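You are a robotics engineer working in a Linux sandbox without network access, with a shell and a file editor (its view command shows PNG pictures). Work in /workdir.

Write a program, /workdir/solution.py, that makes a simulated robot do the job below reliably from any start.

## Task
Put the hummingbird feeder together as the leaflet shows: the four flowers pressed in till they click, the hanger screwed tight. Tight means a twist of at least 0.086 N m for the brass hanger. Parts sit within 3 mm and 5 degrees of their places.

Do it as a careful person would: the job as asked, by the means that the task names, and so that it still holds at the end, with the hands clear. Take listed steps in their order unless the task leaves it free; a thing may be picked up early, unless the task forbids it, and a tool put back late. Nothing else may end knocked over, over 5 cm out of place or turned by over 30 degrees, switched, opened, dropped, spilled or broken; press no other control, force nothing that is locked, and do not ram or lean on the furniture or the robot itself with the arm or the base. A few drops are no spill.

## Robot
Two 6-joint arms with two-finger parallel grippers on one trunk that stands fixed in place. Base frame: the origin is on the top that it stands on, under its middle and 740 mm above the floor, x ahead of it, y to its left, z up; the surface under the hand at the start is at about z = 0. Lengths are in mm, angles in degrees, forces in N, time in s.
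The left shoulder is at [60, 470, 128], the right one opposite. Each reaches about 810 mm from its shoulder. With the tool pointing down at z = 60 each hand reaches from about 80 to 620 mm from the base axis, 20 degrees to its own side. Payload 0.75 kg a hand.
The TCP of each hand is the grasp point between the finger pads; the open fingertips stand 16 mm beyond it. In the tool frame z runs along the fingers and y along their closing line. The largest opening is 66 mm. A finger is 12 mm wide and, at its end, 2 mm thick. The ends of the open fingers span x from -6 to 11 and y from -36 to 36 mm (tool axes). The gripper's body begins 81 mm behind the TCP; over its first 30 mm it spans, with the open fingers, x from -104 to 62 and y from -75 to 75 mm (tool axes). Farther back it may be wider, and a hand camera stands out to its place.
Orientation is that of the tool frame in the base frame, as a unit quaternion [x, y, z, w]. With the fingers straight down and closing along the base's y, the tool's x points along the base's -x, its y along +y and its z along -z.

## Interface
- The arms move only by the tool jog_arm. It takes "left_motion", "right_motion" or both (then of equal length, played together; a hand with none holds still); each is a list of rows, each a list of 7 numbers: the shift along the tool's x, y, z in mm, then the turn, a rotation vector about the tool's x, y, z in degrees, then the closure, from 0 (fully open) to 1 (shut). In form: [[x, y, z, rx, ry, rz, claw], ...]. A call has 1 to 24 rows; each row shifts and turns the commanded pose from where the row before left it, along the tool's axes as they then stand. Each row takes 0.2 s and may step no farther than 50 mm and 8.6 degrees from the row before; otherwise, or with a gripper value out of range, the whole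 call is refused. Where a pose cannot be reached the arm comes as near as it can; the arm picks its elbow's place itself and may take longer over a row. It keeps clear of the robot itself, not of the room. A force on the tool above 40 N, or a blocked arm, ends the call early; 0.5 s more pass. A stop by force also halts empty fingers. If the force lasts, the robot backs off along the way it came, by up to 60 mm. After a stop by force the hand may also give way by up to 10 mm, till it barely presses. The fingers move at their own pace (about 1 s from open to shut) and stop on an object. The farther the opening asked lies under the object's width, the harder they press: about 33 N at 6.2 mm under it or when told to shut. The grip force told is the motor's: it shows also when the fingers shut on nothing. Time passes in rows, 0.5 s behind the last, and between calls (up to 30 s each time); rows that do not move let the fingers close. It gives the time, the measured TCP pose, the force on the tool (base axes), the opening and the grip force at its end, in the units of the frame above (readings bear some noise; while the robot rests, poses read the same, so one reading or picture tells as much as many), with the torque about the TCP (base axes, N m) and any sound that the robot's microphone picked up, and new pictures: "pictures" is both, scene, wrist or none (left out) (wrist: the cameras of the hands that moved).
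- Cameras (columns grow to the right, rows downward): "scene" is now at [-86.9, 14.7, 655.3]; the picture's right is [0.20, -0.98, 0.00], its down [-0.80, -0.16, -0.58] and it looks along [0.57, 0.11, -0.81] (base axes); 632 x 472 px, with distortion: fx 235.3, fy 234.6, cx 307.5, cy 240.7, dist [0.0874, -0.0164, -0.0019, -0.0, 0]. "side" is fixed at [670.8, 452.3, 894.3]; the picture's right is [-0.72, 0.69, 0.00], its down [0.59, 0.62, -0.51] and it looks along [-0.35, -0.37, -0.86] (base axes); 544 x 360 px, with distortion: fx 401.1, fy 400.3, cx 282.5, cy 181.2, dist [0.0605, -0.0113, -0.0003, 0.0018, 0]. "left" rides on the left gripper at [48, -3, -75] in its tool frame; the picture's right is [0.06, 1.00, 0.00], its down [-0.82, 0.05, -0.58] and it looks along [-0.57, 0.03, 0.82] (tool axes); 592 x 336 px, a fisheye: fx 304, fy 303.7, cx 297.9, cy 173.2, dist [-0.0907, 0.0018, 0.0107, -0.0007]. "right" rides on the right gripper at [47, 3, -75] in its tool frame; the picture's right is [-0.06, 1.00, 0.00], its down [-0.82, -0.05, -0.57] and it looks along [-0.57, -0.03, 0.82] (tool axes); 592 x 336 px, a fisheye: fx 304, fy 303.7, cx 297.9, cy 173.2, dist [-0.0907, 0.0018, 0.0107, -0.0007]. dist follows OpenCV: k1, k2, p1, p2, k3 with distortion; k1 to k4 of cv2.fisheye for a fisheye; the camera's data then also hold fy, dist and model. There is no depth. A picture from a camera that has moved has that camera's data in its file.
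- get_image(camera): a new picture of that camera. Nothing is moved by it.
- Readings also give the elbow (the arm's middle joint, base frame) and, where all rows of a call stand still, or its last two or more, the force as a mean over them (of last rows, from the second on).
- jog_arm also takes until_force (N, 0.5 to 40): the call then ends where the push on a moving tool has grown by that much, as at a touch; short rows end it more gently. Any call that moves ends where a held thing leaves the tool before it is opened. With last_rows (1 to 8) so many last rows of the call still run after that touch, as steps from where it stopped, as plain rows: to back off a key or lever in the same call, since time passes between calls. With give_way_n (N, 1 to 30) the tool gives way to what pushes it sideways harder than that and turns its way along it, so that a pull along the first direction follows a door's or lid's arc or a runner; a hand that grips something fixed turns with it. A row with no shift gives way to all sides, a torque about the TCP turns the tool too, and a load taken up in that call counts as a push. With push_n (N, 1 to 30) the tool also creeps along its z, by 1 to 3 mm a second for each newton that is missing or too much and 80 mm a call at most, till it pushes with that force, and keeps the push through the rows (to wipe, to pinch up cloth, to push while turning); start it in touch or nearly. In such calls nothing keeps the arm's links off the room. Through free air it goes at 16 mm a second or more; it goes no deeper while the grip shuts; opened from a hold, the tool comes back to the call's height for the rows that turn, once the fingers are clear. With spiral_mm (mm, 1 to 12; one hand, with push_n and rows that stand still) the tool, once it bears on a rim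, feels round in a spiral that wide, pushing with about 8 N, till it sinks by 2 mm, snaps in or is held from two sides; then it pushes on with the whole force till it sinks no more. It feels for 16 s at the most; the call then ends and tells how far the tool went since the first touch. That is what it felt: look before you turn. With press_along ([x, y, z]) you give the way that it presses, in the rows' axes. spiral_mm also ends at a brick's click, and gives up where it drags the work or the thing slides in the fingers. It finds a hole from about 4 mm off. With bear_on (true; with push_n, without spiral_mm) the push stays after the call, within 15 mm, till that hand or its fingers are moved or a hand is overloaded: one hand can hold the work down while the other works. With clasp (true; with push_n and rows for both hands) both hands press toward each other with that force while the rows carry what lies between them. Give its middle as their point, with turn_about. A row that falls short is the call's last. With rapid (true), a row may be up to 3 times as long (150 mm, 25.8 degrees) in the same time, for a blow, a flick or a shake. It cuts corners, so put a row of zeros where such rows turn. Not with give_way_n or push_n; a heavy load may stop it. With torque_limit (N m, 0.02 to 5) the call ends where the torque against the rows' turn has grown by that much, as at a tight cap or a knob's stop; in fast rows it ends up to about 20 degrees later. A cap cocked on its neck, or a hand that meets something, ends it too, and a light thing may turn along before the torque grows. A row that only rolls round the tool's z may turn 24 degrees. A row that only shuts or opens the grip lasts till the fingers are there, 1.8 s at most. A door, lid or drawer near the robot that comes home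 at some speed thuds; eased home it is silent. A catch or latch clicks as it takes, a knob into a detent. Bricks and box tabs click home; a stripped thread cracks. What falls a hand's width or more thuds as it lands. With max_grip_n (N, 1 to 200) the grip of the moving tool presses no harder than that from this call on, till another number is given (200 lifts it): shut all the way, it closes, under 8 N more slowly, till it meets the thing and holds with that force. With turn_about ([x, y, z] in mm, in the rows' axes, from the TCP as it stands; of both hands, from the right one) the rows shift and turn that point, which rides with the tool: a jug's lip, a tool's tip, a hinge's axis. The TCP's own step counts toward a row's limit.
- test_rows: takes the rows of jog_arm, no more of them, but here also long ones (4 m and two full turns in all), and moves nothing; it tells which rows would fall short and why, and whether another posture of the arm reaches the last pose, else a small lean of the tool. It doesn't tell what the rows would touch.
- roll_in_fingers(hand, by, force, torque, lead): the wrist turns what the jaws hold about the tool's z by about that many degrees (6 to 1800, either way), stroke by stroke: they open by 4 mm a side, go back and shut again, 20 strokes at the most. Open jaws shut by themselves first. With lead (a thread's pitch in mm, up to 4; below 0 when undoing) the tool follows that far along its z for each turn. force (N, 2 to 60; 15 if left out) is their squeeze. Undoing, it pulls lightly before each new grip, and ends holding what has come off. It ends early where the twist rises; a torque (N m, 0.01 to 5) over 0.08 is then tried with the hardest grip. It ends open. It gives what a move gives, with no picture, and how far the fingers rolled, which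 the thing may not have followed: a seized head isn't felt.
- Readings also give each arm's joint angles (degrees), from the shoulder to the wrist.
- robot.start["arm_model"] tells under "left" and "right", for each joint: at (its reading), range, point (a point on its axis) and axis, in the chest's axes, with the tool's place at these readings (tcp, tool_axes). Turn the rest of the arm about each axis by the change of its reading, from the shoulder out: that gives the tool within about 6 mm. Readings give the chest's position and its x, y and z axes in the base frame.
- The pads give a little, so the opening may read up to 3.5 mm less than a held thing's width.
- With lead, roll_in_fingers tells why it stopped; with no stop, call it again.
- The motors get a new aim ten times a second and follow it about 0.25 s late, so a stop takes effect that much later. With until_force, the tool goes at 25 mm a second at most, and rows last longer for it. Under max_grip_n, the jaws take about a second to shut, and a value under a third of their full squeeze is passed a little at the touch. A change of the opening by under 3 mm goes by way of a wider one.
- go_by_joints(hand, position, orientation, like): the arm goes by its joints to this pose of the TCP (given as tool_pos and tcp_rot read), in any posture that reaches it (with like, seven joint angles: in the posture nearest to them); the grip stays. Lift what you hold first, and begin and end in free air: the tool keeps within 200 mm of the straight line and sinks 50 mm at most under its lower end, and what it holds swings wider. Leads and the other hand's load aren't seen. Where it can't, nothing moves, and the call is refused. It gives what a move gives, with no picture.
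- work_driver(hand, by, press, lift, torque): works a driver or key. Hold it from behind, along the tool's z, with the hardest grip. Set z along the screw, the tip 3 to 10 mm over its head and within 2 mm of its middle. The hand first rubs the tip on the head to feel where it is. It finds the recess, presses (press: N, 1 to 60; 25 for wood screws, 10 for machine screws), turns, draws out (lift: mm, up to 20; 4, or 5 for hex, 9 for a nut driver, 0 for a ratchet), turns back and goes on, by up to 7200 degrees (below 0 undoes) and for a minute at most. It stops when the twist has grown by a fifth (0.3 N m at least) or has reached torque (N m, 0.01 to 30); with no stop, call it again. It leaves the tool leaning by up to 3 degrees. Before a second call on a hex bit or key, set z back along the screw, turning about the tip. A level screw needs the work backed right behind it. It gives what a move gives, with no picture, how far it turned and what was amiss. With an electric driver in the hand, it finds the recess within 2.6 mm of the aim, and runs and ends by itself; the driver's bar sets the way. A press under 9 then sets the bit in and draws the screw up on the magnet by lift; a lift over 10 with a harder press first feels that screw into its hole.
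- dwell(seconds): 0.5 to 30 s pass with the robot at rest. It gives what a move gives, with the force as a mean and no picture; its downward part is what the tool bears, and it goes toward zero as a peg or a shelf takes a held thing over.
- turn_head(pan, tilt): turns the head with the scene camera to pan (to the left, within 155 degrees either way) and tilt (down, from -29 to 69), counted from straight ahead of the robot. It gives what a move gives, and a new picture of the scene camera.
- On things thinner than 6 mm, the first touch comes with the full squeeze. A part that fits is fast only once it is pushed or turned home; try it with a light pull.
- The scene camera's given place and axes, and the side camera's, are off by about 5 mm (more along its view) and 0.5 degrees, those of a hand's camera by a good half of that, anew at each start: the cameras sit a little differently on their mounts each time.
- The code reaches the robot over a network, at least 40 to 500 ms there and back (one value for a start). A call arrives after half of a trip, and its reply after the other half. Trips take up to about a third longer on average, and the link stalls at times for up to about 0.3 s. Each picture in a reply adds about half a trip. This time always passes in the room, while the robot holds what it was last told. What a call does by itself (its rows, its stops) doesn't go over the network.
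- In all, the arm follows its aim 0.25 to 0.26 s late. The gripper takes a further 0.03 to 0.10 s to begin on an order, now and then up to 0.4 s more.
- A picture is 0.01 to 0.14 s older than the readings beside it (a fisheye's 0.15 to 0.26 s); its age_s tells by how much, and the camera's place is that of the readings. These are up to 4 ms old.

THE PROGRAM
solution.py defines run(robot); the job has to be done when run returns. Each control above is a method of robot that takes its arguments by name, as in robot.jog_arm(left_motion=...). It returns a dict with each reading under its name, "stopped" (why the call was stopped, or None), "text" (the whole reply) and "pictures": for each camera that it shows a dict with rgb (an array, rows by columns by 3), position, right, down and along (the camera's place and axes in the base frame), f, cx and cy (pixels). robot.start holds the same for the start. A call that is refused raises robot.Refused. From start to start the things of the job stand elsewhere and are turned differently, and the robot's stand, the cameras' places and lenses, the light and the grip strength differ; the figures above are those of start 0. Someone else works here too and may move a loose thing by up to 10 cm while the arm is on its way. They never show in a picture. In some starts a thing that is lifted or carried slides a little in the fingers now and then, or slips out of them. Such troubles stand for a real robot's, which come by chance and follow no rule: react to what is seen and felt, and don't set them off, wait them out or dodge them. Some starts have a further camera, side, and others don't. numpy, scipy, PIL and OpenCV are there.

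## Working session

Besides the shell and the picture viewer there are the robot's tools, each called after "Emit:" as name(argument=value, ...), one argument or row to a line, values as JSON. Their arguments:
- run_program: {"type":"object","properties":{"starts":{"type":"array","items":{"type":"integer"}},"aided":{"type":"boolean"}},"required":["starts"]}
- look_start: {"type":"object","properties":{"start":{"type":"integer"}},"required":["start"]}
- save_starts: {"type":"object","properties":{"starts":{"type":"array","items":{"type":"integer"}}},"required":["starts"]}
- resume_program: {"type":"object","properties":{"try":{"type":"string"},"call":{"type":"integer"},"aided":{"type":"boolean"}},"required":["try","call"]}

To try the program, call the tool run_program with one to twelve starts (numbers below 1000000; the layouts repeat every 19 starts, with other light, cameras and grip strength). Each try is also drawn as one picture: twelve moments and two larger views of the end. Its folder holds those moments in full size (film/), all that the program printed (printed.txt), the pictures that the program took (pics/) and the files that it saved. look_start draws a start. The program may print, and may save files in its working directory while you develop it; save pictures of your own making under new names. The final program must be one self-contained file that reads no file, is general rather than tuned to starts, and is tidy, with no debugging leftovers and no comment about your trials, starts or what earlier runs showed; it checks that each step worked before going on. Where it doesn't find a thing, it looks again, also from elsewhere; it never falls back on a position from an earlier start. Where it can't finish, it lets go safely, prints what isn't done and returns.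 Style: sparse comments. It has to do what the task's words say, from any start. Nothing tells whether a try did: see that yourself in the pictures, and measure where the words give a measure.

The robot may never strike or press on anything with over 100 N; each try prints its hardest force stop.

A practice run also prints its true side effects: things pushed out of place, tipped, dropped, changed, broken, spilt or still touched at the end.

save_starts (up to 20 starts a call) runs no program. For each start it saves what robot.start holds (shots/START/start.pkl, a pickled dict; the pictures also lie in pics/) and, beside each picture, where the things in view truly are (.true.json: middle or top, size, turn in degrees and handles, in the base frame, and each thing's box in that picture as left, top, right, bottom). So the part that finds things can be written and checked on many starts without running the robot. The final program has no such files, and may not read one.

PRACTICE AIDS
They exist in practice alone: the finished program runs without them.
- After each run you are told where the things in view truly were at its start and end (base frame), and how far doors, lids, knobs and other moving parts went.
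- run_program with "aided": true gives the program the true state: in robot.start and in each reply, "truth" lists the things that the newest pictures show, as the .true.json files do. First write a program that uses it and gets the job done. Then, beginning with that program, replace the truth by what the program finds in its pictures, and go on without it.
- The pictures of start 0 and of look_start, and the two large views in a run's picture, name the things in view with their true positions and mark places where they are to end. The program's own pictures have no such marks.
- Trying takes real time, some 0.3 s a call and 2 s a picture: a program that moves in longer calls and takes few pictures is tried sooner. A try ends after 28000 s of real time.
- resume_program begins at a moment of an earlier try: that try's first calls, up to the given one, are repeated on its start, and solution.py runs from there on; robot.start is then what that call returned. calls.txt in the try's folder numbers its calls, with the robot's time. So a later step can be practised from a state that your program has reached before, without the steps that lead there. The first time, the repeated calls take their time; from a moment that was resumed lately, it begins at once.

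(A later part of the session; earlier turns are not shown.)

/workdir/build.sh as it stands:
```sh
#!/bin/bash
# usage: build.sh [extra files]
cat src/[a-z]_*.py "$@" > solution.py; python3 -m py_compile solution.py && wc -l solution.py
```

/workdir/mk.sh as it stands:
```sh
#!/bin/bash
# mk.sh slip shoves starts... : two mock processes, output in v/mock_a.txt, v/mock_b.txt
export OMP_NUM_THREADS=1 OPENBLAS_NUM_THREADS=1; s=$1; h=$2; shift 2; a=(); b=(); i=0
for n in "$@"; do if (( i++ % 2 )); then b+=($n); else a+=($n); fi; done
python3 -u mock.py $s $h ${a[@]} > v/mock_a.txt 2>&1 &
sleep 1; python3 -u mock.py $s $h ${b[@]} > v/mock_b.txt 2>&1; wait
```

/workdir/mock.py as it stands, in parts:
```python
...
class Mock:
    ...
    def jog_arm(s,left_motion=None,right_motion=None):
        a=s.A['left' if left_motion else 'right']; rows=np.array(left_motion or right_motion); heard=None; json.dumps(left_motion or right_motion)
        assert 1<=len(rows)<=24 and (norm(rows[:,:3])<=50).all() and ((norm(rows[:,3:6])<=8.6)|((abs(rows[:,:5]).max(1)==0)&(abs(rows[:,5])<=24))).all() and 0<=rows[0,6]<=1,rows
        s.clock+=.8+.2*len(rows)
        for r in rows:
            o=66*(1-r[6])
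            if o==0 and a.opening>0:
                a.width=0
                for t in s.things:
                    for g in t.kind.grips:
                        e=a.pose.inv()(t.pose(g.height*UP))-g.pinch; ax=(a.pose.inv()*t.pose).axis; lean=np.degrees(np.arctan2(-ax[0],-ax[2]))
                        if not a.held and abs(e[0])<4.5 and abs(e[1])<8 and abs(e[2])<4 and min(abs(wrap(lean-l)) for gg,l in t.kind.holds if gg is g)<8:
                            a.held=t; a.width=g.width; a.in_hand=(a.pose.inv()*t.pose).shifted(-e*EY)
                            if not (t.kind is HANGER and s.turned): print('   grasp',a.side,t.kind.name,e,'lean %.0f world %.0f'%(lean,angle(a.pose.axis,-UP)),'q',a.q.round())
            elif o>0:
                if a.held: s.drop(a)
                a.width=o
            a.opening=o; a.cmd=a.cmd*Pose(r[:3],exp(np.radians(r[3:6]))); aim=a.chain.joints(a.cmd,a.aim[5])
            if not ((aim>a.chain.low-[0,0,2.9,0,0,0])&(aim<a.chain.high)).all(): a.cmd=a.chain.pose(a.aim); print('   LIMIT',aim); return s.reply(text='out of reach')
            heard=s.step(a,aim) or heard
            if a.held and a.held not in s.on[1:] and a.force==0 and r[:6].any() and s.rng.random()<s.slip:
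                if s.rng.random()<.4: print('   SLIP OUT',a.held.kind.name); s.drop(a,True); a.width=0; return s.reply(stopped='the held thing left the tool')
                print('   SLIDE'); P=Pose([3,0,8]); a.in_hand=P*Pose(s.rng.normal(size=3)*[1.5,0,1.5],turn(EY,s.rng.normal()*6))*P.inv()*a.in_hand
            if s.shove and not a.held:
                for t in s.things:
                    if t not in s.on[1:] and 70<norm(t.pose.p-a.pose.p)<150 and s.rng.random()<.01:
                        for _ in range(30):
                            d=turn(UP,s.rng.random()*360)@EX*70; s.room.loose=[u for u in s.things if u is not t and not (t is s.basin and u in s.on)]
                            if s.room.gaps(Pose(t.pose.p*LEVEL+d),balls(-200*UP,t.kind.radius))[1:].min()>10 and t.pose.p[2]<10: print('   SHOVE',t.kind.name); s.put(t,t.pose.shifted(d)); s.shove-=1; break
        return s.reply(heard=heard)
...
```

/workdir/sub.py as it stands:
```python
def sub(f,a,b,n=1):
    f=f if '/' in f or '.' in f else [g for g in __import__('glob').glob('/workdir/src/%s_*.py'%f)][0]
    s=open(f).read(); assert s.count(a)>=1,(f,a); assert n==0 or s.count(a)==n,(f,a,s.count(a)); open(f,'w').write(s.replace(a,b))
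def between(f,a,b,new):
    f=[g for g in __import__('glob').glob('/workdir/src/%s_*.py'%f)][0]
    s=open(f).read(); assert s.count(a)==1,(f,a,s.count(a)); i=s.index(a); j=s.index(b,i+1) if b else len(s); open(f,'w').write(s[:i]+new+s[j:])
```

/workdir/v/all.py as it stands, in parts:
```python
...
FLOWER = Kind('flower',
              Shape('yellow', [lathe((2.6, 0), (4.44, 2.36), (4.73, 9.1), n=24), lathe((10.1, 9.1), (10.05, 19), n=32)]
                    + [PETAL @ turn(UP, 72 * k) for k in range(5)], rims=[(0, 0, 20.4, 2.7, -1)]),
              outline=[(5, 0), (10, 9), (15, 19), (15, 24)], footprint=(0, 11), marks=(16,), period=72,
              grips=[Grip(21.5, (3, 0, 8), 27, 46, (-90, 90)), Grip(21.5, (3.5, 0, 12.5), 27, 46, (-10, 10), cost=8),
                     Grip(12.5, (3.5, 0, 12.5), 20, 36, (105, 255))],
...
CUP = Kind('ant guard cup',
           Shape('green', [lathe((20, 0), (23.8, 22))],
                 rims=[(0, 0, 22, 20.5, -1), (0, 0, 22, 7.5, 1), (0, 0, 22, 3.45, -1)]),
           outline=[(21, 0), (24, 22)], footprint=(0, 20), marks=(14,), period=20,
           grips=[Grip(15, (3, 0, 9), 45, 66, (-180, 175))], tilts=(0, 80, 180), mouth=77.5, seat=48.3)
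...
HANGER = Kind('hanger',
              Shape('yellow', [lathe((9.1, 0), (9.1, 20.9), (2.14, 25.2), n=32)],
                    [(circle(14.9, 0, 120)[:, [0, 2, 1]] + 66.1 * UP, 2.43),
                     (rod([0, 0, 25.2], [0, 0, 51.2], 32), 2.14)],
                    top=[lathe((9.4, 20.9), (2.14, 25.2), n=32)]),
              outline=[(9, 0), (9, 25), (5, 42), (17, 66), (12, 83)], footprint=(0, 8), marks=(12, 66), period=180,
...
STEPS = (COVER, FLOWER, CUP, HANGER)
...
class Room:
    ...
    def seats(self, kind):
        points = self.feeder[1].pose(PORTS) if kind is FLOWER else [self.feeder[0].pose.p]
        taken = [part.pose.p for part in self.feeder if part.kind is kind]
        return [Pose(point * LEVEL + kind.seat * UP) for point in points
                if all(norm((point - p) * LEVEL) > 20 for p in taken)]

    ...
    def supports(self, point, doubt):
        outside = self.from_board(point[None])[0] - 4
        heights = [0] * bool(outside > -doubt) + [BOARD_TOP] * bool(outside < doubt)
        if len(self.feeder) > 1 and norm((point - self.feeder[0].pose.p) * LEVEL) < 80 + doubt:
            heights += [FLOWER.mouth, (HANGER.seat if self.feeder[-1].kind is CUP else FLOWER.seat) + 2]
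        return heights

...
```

```bash
cd /workdir; sed -n 425,530p v/m16/notes.txt | cut -c1-210
```

```text
[245 386s p102]  mount left <230.0 -1.6 48.3 y0 t0.0> <229.2 -4.5 72.3 y75 t180.0>
[246 390s p102]   travel -> left <229.0 -4.9 120.1 y75 t179.8> err [ 0.5 -0.4  0.8 -0.2 -0.   0. ] [-70.   30.4  64.7  -2.4  80.5  35.2]
[247 393s p102]   travel -> right <171.9 -175.9 195.8 y-110 t150.0> err [ 0.2  0.1  0.4  0.2  0.  -0.1] [ 68.9 -27.6 126.7  -0.3  48.8  -1.4]
[247 393s p102]   enter left <-0.0 -0.0 57.9 y60 t0.0>
[247 393s p102]    line_up left <-0.0 -0.0 57.9 y60 t0.0>
[249 393s p104]      check_hold -> p103 ant guard cup fit<230.5 -2.1 96.3 y-59 t0.2> 1.00/291 in hand <3.4 0.0 24.6 y134 t179.8> w 45
[249 393s p104]      locate -> p103 cover fit<230.7 -1.0 17.9 y-60 t0.4> 0.98/258
[249 393s p104]      locate -> p104 cover fit<230.4 -1.0 20.4 y-60 t0.5> 0.98/296
[249 393s p104]      locate -> p104 ant guard cup fit<229.5 -3.8 99.0 y-59 t1.1> 0.98/115
[249 393s p104]     measure -> cup<230.2 -2.4 97.8 y-59 t0.3> cover<230.7 -1.1 19.6 y-60 t0.0> rel <0.9 -1.1 78.2 y1 t0.3>  
[250 396s p104]     line -> left <230.3 -4.3 105.6 y75 t179.8> err [-1.2 -0.4  0.5  0.  -0.  -0.1] F [0 0 0]
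[252 396s p106]      check_hold -> p105 ant guard cup fit<229.9 -1.4 81.5 y-59 t0.3> 1.00/291 in hand <3.4 0.0 24.6 y134 t179.8> w 45
[252 396s p106]      locate -> p105 cover fit<230.8 -0.6 17.8 y-60 t0.6> 0.98/269
[252 396s p106]      locate -> p106 cover fit<230.4 -0.9 20.4 y-58 t0.6> 0.99/277
[252 396s p106]      locate -> p106 ant guard cup fit<228.9 -2.9 84.2 y-59 t1.0> 0.99/115
[252 396s p106]     measure -> cup<229.5 -1.8 83.1 y-59 t0.1> cover<230.7 -1.0 19.6 y-60 t0.0> rel <0.2 -1.4 63.5 y1 t0.1>  
[253 398s p106]     nudge -> left [1.3 0.4 0. ] [0.1 0.1 0.1]
[254 400s p106]    dip -> left 12.15 [ -0.3   0.5 -12.4] F [0. 0. 0.]
[256 400s p108]     check_hold -> p107 ant guard cup fit<231.1 -0.5 69.2 y-59 t1.1> 1.00/290 in hand <3.4 0.0 24.6 y134 t179.8> w 45
[256 400s p108]     locate -> p107 cover fit<230.8 -0.7 17.8 y-60 t0.5> 0.98/317
[256 400s p108]     locate -> p108 cover fit<230.4 -0.9 20.4 y-59 t0.5> 1.00/270
[256 400s p108]     locate -> p108 ant guard cup fit<230.3 -1.8 71.9 y-60 t2.3> 0.98/110
[256 400s p108]    measure -> cup<230.8 -0.9 70.8 y-59 t1.3> cover<230.7 -0.9 19.6 y-60 t0.0> rel <0.0 0.1 51.2 y1 t1.3>  
[257 403s p108]   line -> left <230.2 -3.8 70.2 y75 t179.7> err [ 0.1  0.2  0.9 -0.1  0.   0.1] F [0.  0.  0.3]
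[258 405s p108]   press -> left 7 <230.2 -3.6 71.2 y75 t179.8> F [0.  0.  1.1] 0
[258 405s p108]   let_go left
[259 406s p108]    press -> left 2 <230.3 -3.6 71.2 y75 t179.9> F [0.  0.  1.2] 0
[260 407s p108]    open -> left 66 66.00
[261 410s p108]    line -> left <229.7 -3.2 115.8 y75 t179.9> err [-0.1  0.7 -2.3  0.3  0.1 -0. ] F [0 0 0]
[261 410s p108]   accept left cup<230.7 -0.9 48.3 y-59 t0.1>
[263 410s p110]     locate -> p109 cover fit<229.9 -1.6 16.1 y-66 t0.8> 0.03/9
[263 410s p110]     locate -> p109 ant guard cup fit<230.7 -0.9 48.3 y-59 t0.1> 0.00/0
[263 410s p110]     locate -> p110 cover fit<233.5 24.2 21.9 y-62 t0.6> 0.04/10
[263 410s p110]     locate -> p110 ant guard cup fit<230.7 -0.9 48.3 y-59 t0.1> 0.00/0
[263 410s p110]     forget cover<230.7 -0.9 19.6 y-60 t0.0>
[263 410s p110]     SETBACK the cover is not to be seen
[263 410s p110] recover left
[263 410s p110] recover right
[263 410s p110] advance ant guard cup
[263 410s p110]  survey ant guard cup
[264 414s p110]   travel -> right <299.9 -469.9 227.9 y180 t180.0> err [ 1.   0.4 -0.5  0.  -0.4  0.1] [  0.3 -23.7 112.6  -1.3  88.8   0.2]
[265 419s p110]   travel -> left <299.9 470.1 227.9 y180 t180.0> err [ 0.4 -0.3  0.3 -0.  -0.2 -0. ] [  0.4 -23.4 112.2  -2.6  86.8   0.7]
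[266 420s p111]   forget basin<230.7 -0.9 0.0 y30 t0.0>
[266 420s p111]   forget cup<230.7 -0.9 48.3 y-59 t0.1>
[266 420s p111]   inspect [234.  66.  12.] (basin)
[267 423s p111]    travel -> left <174.6 211.9 133.9 y113 t150.0> err [ 0.   0.4 -0.4  0.   0.2  0.2] [-65.2 -30.3 141.   -3.5  35.1   2.1]
[268 423s p112]    recognise -> [243.  63.  12.] (p112 basin fit<241.3 67.2 0.3 y30 t0.3> 0.84/187)
[268 423s p112]     solve -> 3.05
[268 423s p112]    register -> basin<241.3 67.3 0.0 y30 t0.0>  [-0.4  0.8  0.4  2.5  3.1 -0.7] [-0.2  1.1  0.1  1.3  0.7 -0.2]
[268 423s p112]   inspect [258.  75.  14.] (ant guard cup)
[269 425s p112]    travel -> left <226.1 145.7 141.6 y117 t170.0> err [ 0.1  0.6  0.2  0.  -0.1 -0.1] [-62.4  -3.8 110.5  -2.6  59.    1.3]
[270 425s p113]    recognise -> [252.  45.  14.] (p113 ant guard cup fit<237.7 75.0 57.5 y78 t104.1> 0.68/49)
[270 425s p113]    register -> cup<237.7 75.0 57.5 y78 t104.1> 
[270 425s p113]  plan -> 0 (grip15 90) <179.2 280.0 27.3 y90 t100.0> <198.5 280.0 33.0 y180 t170.0> False
[270 425s p113]  reach_for left cup<237.7 75.0 57.5 y78 t104.1> grip15 <246.8 57.6 61.8 y117 t165.9>
[271 427s p113]   travel -> left <253.5 44.6 120.0 y117 t165.9> err [ 0.6 -0.2 -0.2 -0.1 -0.1  0. ] [-64.8  33.2  61.2  -3.2  95.2  -2. ]
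[272 427s p114]   locate -> p114 ant guard cup fit<234.9 73.5 65.8 y153 t116.0> 0.28/28
[272 427s p114]   forget cup<237.7 75.0 57.5 y78 t104.1>
[272 427s p114]   SETBACK the ant guard cup is not where it was
[272 427s p114] recover left
[272 427s p114]  let_go left
[273 429s p114]   open -> left 66 66.00
[274 431s p114]   line -> left <259.1 34.8 163.5 y117 t166.1> err [-0.4 -0.4 -0.1  0.  -0.1 -0.1] F [0 0 0]
[274 431s p114] recover right
[274 431s p114] advance ant guard cup
[274 431s p114]  survey ant guard cup
[275 435s p114]   travel -> left <299.9 470.1 227.9 y180 t180.0> err [-0.  -0.1  0.4 -0.   0.1  0.1] [  0.4 -23.3 112.1  -2.6  87.    0.6]
[276 436s p115]   inspect [258.  75.  14.] (ant guard cup)
[277 439s p115]    travel -> left <195.7 206.2 127.3 y117 t150.0> err [ 0.4  0.3 -0.1  0.1  0.1  0.1] [-61.9 -26.5 139.6  -3.5  32.7   2.2]
[278 439s p116]    recognise -> [264.  15.  14.] (p116 ant guard cup fit<240.8 68.8 48.8 y-73 t0.7> 1.00/140)
[278 439s p116]    register -> cup<240.8 68.8 48.8 y-73 t0.7> 
[278 439s p116]  plan -> 0 (grip15 0) <241.3 67.3 48.3 y0 t0.0> <244.3 67.3 72.3 y180 t180.0> True
[278 439s p116]  reach_for left cup<240.8 68.8 48.8 y-73 t0.7> grip15 <241.6 66.1 72.8 y107 t180.0>
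[279 442s p116]   travel -> left <241.6 66.1 132.8 y107 t180.0> err [-0.1  1.3 -0.   0.3 -0.   0. ] [-65.3  17.1  83.7  -2.4  75.2   7.8]
[280 442s p117]   locate -> p117 ant guard cup fit<241.8 68.2 47.5 y-74 t0.3> 1.00/231
[281 444s p117]   line -> left <242.6 65.4 93.5 y107 t180.0> err [-0.7 -0.9  0.9 -0.1 -0.1 -0.2] F [0 0 0]
[282 444s p118]   locate -> p118 ant guard cup fit<241.7 68.4 47.2 y-75 t0.3> 1.00/305
[283 447s p118]   line -> left <242.6 65.6 71.2 y107 t180.0> err [ 0.4 -1.   0.  -0.2 -0.1  0.1] F [0 0 0]
[284 447s p119]   locate -> p119 ant guard cup fit<241.7 68.7 46.9 y-74 t0.2> 1.00/372
[285 448s p119]   line -> left <242.6 65.9 70.9 y107 t180.0> err [ 0.1 -1.2  0.3 -0.3 -0.  -0. ] F [0 0 0]
[285 448s p119]  close_on left cup<241.7 68.7 46.9 y-74 t0.2>
[286 449s p119]   open -> left 0 5.50
[286 449s p119]   forget cup<241.7 68.7 46.9 y-74 t0.2>
[286 449s p119]   SETBACK the ant guard cup is not properly gripped
[286 449s p119] recover left
[286 449s p119]  let_go left
[287 451s p119]   press -> left 2 <242.6 66.3 71.8 y107 t179.8> F [0.  0.  0.3] 0
[288 452s p119]   open -> left 66 66.00
[289 454s p119]   line -> left <243.1 66.3 117.1 y107 t180.0> err [-1.   2.  -2.   0.7  0.2 -0.1] F [0 0 0]
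[289 454s p119] recover right
[289 454s p119] advance ant guard cup
[289 454s p119]  survey ant guard cup
[290 459s p119]   travel -> left <299.9 470.1 227.9 y180 t180.0> err [ 0.3 -0.2  1.1 -0.  -0.3 -0. ] [  0.4 -23.5 112.1  -2.6  86.8   0.7]
[291 460s p120]   inspect [258.  75.  14.] (ant guard cup)
[292 463s p120]    travel -> left <177.5 131.8 126.2 y147 t160.0> err [ 0.2 -0.3  0.2 -0.1 -0.1 -0.1] [-78.2  -6.3 118.3  15.1  50.5 -53.5]
[293 463s p121]    recognise -> [270.  48.  14.] (p121 ant guard cup fit<238.1 73.5 50.1 y45 t82.1> 0.64/46)
[293 463s p121]    register -> cup<238.1 73.5 50.1 y45 t82.1> 
[293 463s p121]  plan -> 1 (grip15 -35) <241.3 67.3 48.3 y0 t0.0> <247.9 63.5 69.0 y150 t145.0> True
[293 463s p121]  reach_for right cup<238.1 73.5 50.1 y45 t82.1> grip15 <251.8 59.7 60.4 y-45 t132.9>
[294 468s p121]   travel -> left <299.9 470.1 227.9 y180 t180.0> err [ 0.2 -0.3 -0.5 -0.  -0.  -0. ] [  0.4 -23.4 112.3  -2.6  86.7   0.7]
[295 473s p121]   travel -> right <282.7 28.4 101.3 y-45 t132.9> err [ 0.9 -0.9  0.5 -0.1  0.1  0.1] [ 50.5  35.7  71.6  48.2  73.  -99.9]
[296 473s p122]   locate -> p122 ant guard cup fit<217.9 92.2 51.8 y47 t91.1> 0.20/40
[296 473s p122]   forget cup<238.1 73.5 50.1 y45 t82.1>
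[296 473s p122]   SETBACK the ant guard cup is not where it was
[296 473s p122] recover left
[296 473s p122] recover right
```

```bash
cd /workdir; cat > e2.py <<'E'
from sub import *
sub('e',"""            heights += [FLOWER.mouth, (HANGER.seat if self.feeder[-1].kind is CUP else FLOWER.seat) + 2]
""","""            heights += [FLOWER.mouth] + [kind.seat + 2 for kind in STEPS[1:] if self.seats(kind)][:1]
""")
sub('mock.py',"""                for t in s.things:
                    for g in t.kind.grips:""","""                for t in sorted(s.things,key=lambda t:-t.kind.grips[0].width):
                    for g in t.kind.grips:""")
E
python e2.py; time ./mk.sh 0.02 1 16 10 3 7 21 29; grep "Setback\|== \|TOUCH\|SLIP\|SHOVE\|LIMIT" v/mock_a.txt v/mock_b.txt | cut -c1-150
```

```text
v/mock_a.txt:== start 16
v/mock_a.txt:Setback: the views of the basin do not agree
v/mock_a.txt:   SHOVE basin
v/mock_a.txt:Setback: the cover is not to be seen
v/mock_a.txt:   TOUCH 190 right table -11.6 [ 199.87 -261.53   20.73] hanger
v/mock_a.txt:   TOUCH 195 right table -11.1 [407.55 -24.07  21.85] hanger
v/mock_a.txt:   TOUCH 206 left table -11.6 [411.   -17.89  17.95] hanger
v/mock_a.txt:   SLIP OUT hanger
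v/mock_a.txt:Setback: the left arm stopped: the held thing left the tool
v/mock_a.txt:   TOUCH 221 left table -11.6 [390.45  77.14  20.09] hanger
v/mock_a.txt:   TOUCH 225 left table -6.5 [367.11 257.57  25.06] hanger
v/mock_a.txt:   TOUCH 235 left table -11.6 [372.01 260.49  16.79] hanger
v/mock_a.txt:== end 16 on 8 turned 1635 clock 915 calls 401 pics 222 real 67 bias err 0.44
v/mock_a.txt:== start 3
v/mock_a.txt:   SHOVE cover
v/mock_a.txt:   SLIP OUT flower
v/mock_a.txt:Setback: the right arm stopped: the held thing left the tool
v/mock_a.txt:   SLIP OUT hanger
v/mock_a.txt:Setback: the right arm stopped: the held thing left the tool
v/mock_a.txt:Setback: no hanger is within reach
v/mock_a.txt:Setback: no hanger is within reach
v/mock_a.txt:Setback: no hanger is within reach
v/mock_a.txt:Setback: no hanger is within reach
v/mock_a.txt:Setback: no hanger is within reach
v/mock_a.txt:Setback: no hanger is within reach
v/mock_a.txt:Setback: no hanger is within reach
v/mock_a.txt:Setback: no hanger is within reach
v/mock_a.txt:Setback: no hanger is within reach
v/mock_a.txt:Setback: no hanger is within reach
v/mock_a.txt:Setback: no hanger is within reach
v/mock_a.txt:== end 3 on 7 turned 0 clock 893 calls 357 pics 249 real 98 bias err 0.34
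v/mock_a.txt:== start 21
v/mock_a.txt:   SHOVE basin
v/mock_a.txt:Setback: the basin is not to be seen
v/mock_a.txt:== end 21 on 8 turned 1636 clock 769 calls 336 pics 167 real 49 bias err 0.37
v/mock_b.txt:== start 10
v/mock_b.txt:   SHOVE basin
v/mock_b.txt:Setback: the basin is not properly gripped
v/mock_b.txt:   SLIP OUT basin
v/mock_b.txt:Setback: the right arm stopped: the held thing left the tool
v/mock_b.txt:   TOUCH 111 right basin -3.0 [221.92   3.24  71.27] None
v/mock_b.txt:   SLIP OUT flower
v/mock_b.txt:Setback: the right arm stopped: the held thing left the tool
v/mock_b.txt:   SLIP OUT ant guard cup
v/mock_b.txt:Setback: the left arm stopped: the held thing left the tool
v/mock_b.txt:== end 10 on 8 turned 1629 clock 820 calls 357 pics 167 real 58 bias err 0.4
v/mock_b.txt:== start 7
v/mock_b.txt:   SLIP OUT cover
v/mock_b.txt:Setback: the left arm stopped: the held thing left the tool
v/mock_b.txt:   SLIP OUT flower
v/mock_b.txt:Setback: the right arm stopped: the held thing left the tool
v/mock_b.txt:   SHOVE basin
v/mock_b.txt:   TOUCH 139 right basin -3.2 [264.06  43.86  52.13] None
v/mock_b.txt:   TOUCH 140 right basin -3.1 [262.29  43.53  51.35] None
v/mock_b.txt:Setback: the cover is not to be seen
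v/mock_b.txt:   SLIP OUT flower
v/mock_b.txt:Setback: the right arm stopped: the held thing left the tool
v/mock_b.txt:   SLIP OUT ant guard cup
v/mock_b.txt:Setback: the left arm stopped: the held thing left the tool
v/mock_b.txt:== end 7 on 8 turned 1633 clock 893 calls 382 pics 180 real 65 bias err 0.39
v/mock_b.txt:== start 29
v/mock_b.txt:   SHOVE basin
v/mock_b.txt:Setback: the basin is not to be seen
v/mock_b.txt:   SLIP OUT flower
v/mock_b.txt:Setback: the right arm stopped: the held thing left the tool
v/mock_b.txt:   SLIP OUT flower
v/mock_b.txt:Setback: the right arm stopped: the held thing left the tool
v/mock_b.txt:   TOUCH 221 right flower -6.1 [233.31 -31.6   71.53] None
v/mock_b.txt:   SLIP OUT hanger
v/mock_b.txt:Setback: the right arm stopped: the held thing left the tool
v/mock_b.txt:   TOUCH 283 right table -11.6 [ 224.54 -300.01   17.77] hanger
v/mock_b.txt:== end 29 on 8 turned 1640 clock 960 calls 414 pics 201 real 73 bias err 0.43
real	3m34.367s
user	6m40.608s
sys	0m5.342s
```

```bash
cd /workdir; grep -n "SETBACK" v/m3/notes.txt | head -3; n=$(grep -n "SETBACK" v/m3/notes.txt | sed -n 2p | cut -d: -f1); sed -n "$((n-8)),$((n+45))p" v/m3/notes.txt | cut -c1-200; grep "board" v/m3/notes.txt | head -2
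```

```text
399:[236 360s p94]    SETBACK the right arm stopped: the held thing left the tool
621:[365 556s p147]     SETBACK the right arm stopped: the held thing left the tool
653:[388 593s p156]  SETBACK no hanger is within reach
[360 549s p145]      locate -> p145 hanger fit<221.8 -17.8 85.1 y75 t0.3> 1.00/69
[360 549s p145]     measure -> hanger<220.4 -24.9 83.2 y75 t0.3> cover<221.0 -26.7 19.6 y-30 t0.0> rel <-1.4 1.3 63.6 y105 t0.3>  
[362 553s p145]     nudge -> right [ 0.8 -1.3  0. ] [-0. -0.  0.]
[364 553s p147]      check_hold -> p146 hanger fit<221.1 -27.6 83.3 y75 t0.3> 0.98/43 in hand <0.4 -0.0 61.5 y-180 t179.4> w 4.70
[364 553s p147]      locate -> p146 cover fit<220.9 -27.1 18.9 y-29 t0.4> 0.98/323
[364 553s p147]      locate -> p147 cover fit<220.4 -26.2 20.2 y-27 t0.9> 0.99/246
[364 553s p147]      locate -> p147 hanger fit<222.4 -19.9 84.9 y76 t0.3> 1.00/69
[364 553s p147]     measure -> hanger<221.1 -26.3 83.2 y75 t0.3> cover<220.9 -26.7 19.6 y-30 t0.0> rel <-0.0 0.4 63.6 y105 t0.3>  
[365 556s p147]     SETBACK the right arm stopped: the held thing left the tool
[365 556s p147] recover left
[365 556s p147] recover right
[365 556s p147]  forget hanger<221.1 -26.2 0.0 y75 t0.0>
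[365 556s p147]  let_go right
[366 557s p147]   press -> right 2 <221.7 -26.1 139.9 y-105 t179.1> F [0 0 0] 3
[367 558s p147]   open -> right 36 36.00
[368 561s p147]   line -> right <221.8 -25.4 184.8 y-105 t179.1> err [ 2.4 -3.  -7.7 -1.2  0.5 -0.2] F [0 0 0]
[368 561s p147] advance hanger
[368 561s p147]  survey hanger
[369 565s p147]   travel -> left <299.7 469.9 227.9 y180 t180.0> err [ 0.8  0.  -0.4 -0.  -0.3 -0. ] [ -1.6 -21.1 112.1   1.4  90.4   0.5]
[370 569s p147]   travel -> right <299.7 -470.1 227.9 y180 t180.0> err [ 1.8  0.6  2.2 -0.9  0.   0.1] [  0.9 -21.9 112.4   0.1  89.5   1.2]
[372 572s p148]   inspect [555. 396.  12.] (flower hanger)
[373 575s p148]    travel -> left <480.1 411.9 138.7 y172 t170.0> err [-1.6  0.6 -0.5  0.   0.4  0.2] [-9.4  9.4 97.2  1.2 65.4  1. ]
[374 575s p149]   inspect [564. 309.  12.] (flower hanger)
[375 577s p149]    travel -> left <492.6 336.7 138.7 y162 t170.0> err [-0.2 -0.6  0.8 -0.  -0.1 -0.1] [-18.8  14.6  89.8   1.3  67.2   1.1]
[376 577s p150]   inspect [576. 132.  12.] (flower hanger)
[377 579s p150]    travel -> left <505.6 183.6 131.6 y147 t165.0> err [ 0.4  0.1  0.7 -0.  -0.2 -0. ] [-34.3  26.7  73.5   1.3  66.2   1. ]
[378 579s p151]   inspect [567. 222.  12.] (flower hanger)
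[379 581s p151]    travel -> left <500.4 259.7 138.7 y154 t170.0> err [ 0.1 -1.2 -1.4 -0.   0.  -0. ] [-27.2  21.6  79.8   1.3  70.3   0.9]
[380 581s p152]   inspect [699.  78.  12.] (flower hanger)
[381 584s p152]    travel -> left <562.3 123.3 124.9 y163 t150.0> err [ 0.1  0.1  0.5 -0.  -0.  -0.1] [-39.6  36.1  63.   14.4  55.  -26. ]
[382 584s p153]   inspect [669.  78.  12.] (flower hanger)
[383 586s p153]    travel -> left <543.2 123.1 137.0 y162 t155.0> err [-0.   1.2 -2.   0.2  0.4  0.2] [-40.   35.5  60.5  11.1  62.9 -23.3]
[384 586s p154]   inspect [567. 414.  12.] (flower hanger)
[385 589s p154]    travel -> left <491.5 427.0 138.7 y174 t170.0> err [ 1.6 -0.5  0.3  0.1 -0.3 -0.1] [-7.3 11.3 94.6  1.4 65.5  1. ]
[386 589s p155]   inspect [201. -39.  12.] (flower hanger)
[387 593s p155]    travel -> right <178.3 -111.8 143.5 y-108 t170.0> err [-0.  -0.6 -0.7 -0.1  0.1  0. ] [ 71.6  -0.3 108.5   1.1  62.1   0.2]
[388 593s p156]    recognise -> [255. -15.  12.] (p156 hanger fit<244.5 -35.9 43.2 y-96 t96.0> 0.78/87)
[388 593s p156]    register -> hanger<244.5 -35.9 43.2 y-96 t96.0> 
[388 593s p156]  basin_spot -> [ 150. -160.    0.] 77.94 100.00
[388 593s p156]  forget hanger<244.5 -35.9 43.2 y-96 t96.0>
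[388 593s p156]  SETBACK no hanger is within reach
[388 593s p156] recover left
[388 593s p156] recover right
[388 593s p156] advance hanger
[388 593s p156]  survey hanger
[389 596s p156]   travel -> left <299.7 469.9 227.9 y180 t180.0> err [ 0.1 -0.2  0.8 -0.  -0.  -0.1] [ -1.6 -21.1 111.8   1.4  90.9   0.4]
[390 599s p156]   travel -> right <299.7 -470.1 227.9 y180 t180.0> err [ 0.1  0.1  0.5  0.1 -0.1 -0.1] [  0.  -22.2 113.1   1.   89.2   0.6]
[391 600s p157]   inspect [555. 396.  12.] (flower hanger)
[392 603s p157]    travel -> left <413.3 421.8 124.9 y172 t150.0> err [ 0.3  0.8  0.7 -0.  -0.2  0.1] [ -8.9 -11.8 129.5   0.4  33.8   2.2]
[393 603s p158]   inspect [564. 309.  12.] (flower hanger)
[394 605s p158]    travel -> left <445.4 390.6 124.9 y147 t150.0> err [-1.  -0.1  0.   0.   0.1 -0. ] [ -6.5  -3.5 120.8 -20.6  39.4  42.5]
[395 605s p159]   inspect [576. 132.  12.] (flower hanger)
[396 608s p159]    travel -> left <458.1 214.7 124.9 y147 t150.0> err [-0.1 -0.  -0.1 -0.1 -0.   0. ] [-34.1   8.9 105.5   0.8  37.1   1.4]
[397 608s p160]   inspect [567. 222.  12.] (flower hanger)
[7 12s p2]    find_board -> board <419.8 -212.5 0.0 y68 t0.0>
```

```bash
cd /workdir; python t38.py; cp -r src old/src_019; ./build.sh exp/logger.py
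```

```text
Counter({110: 59, 120: 3})
1947 solution.py
```

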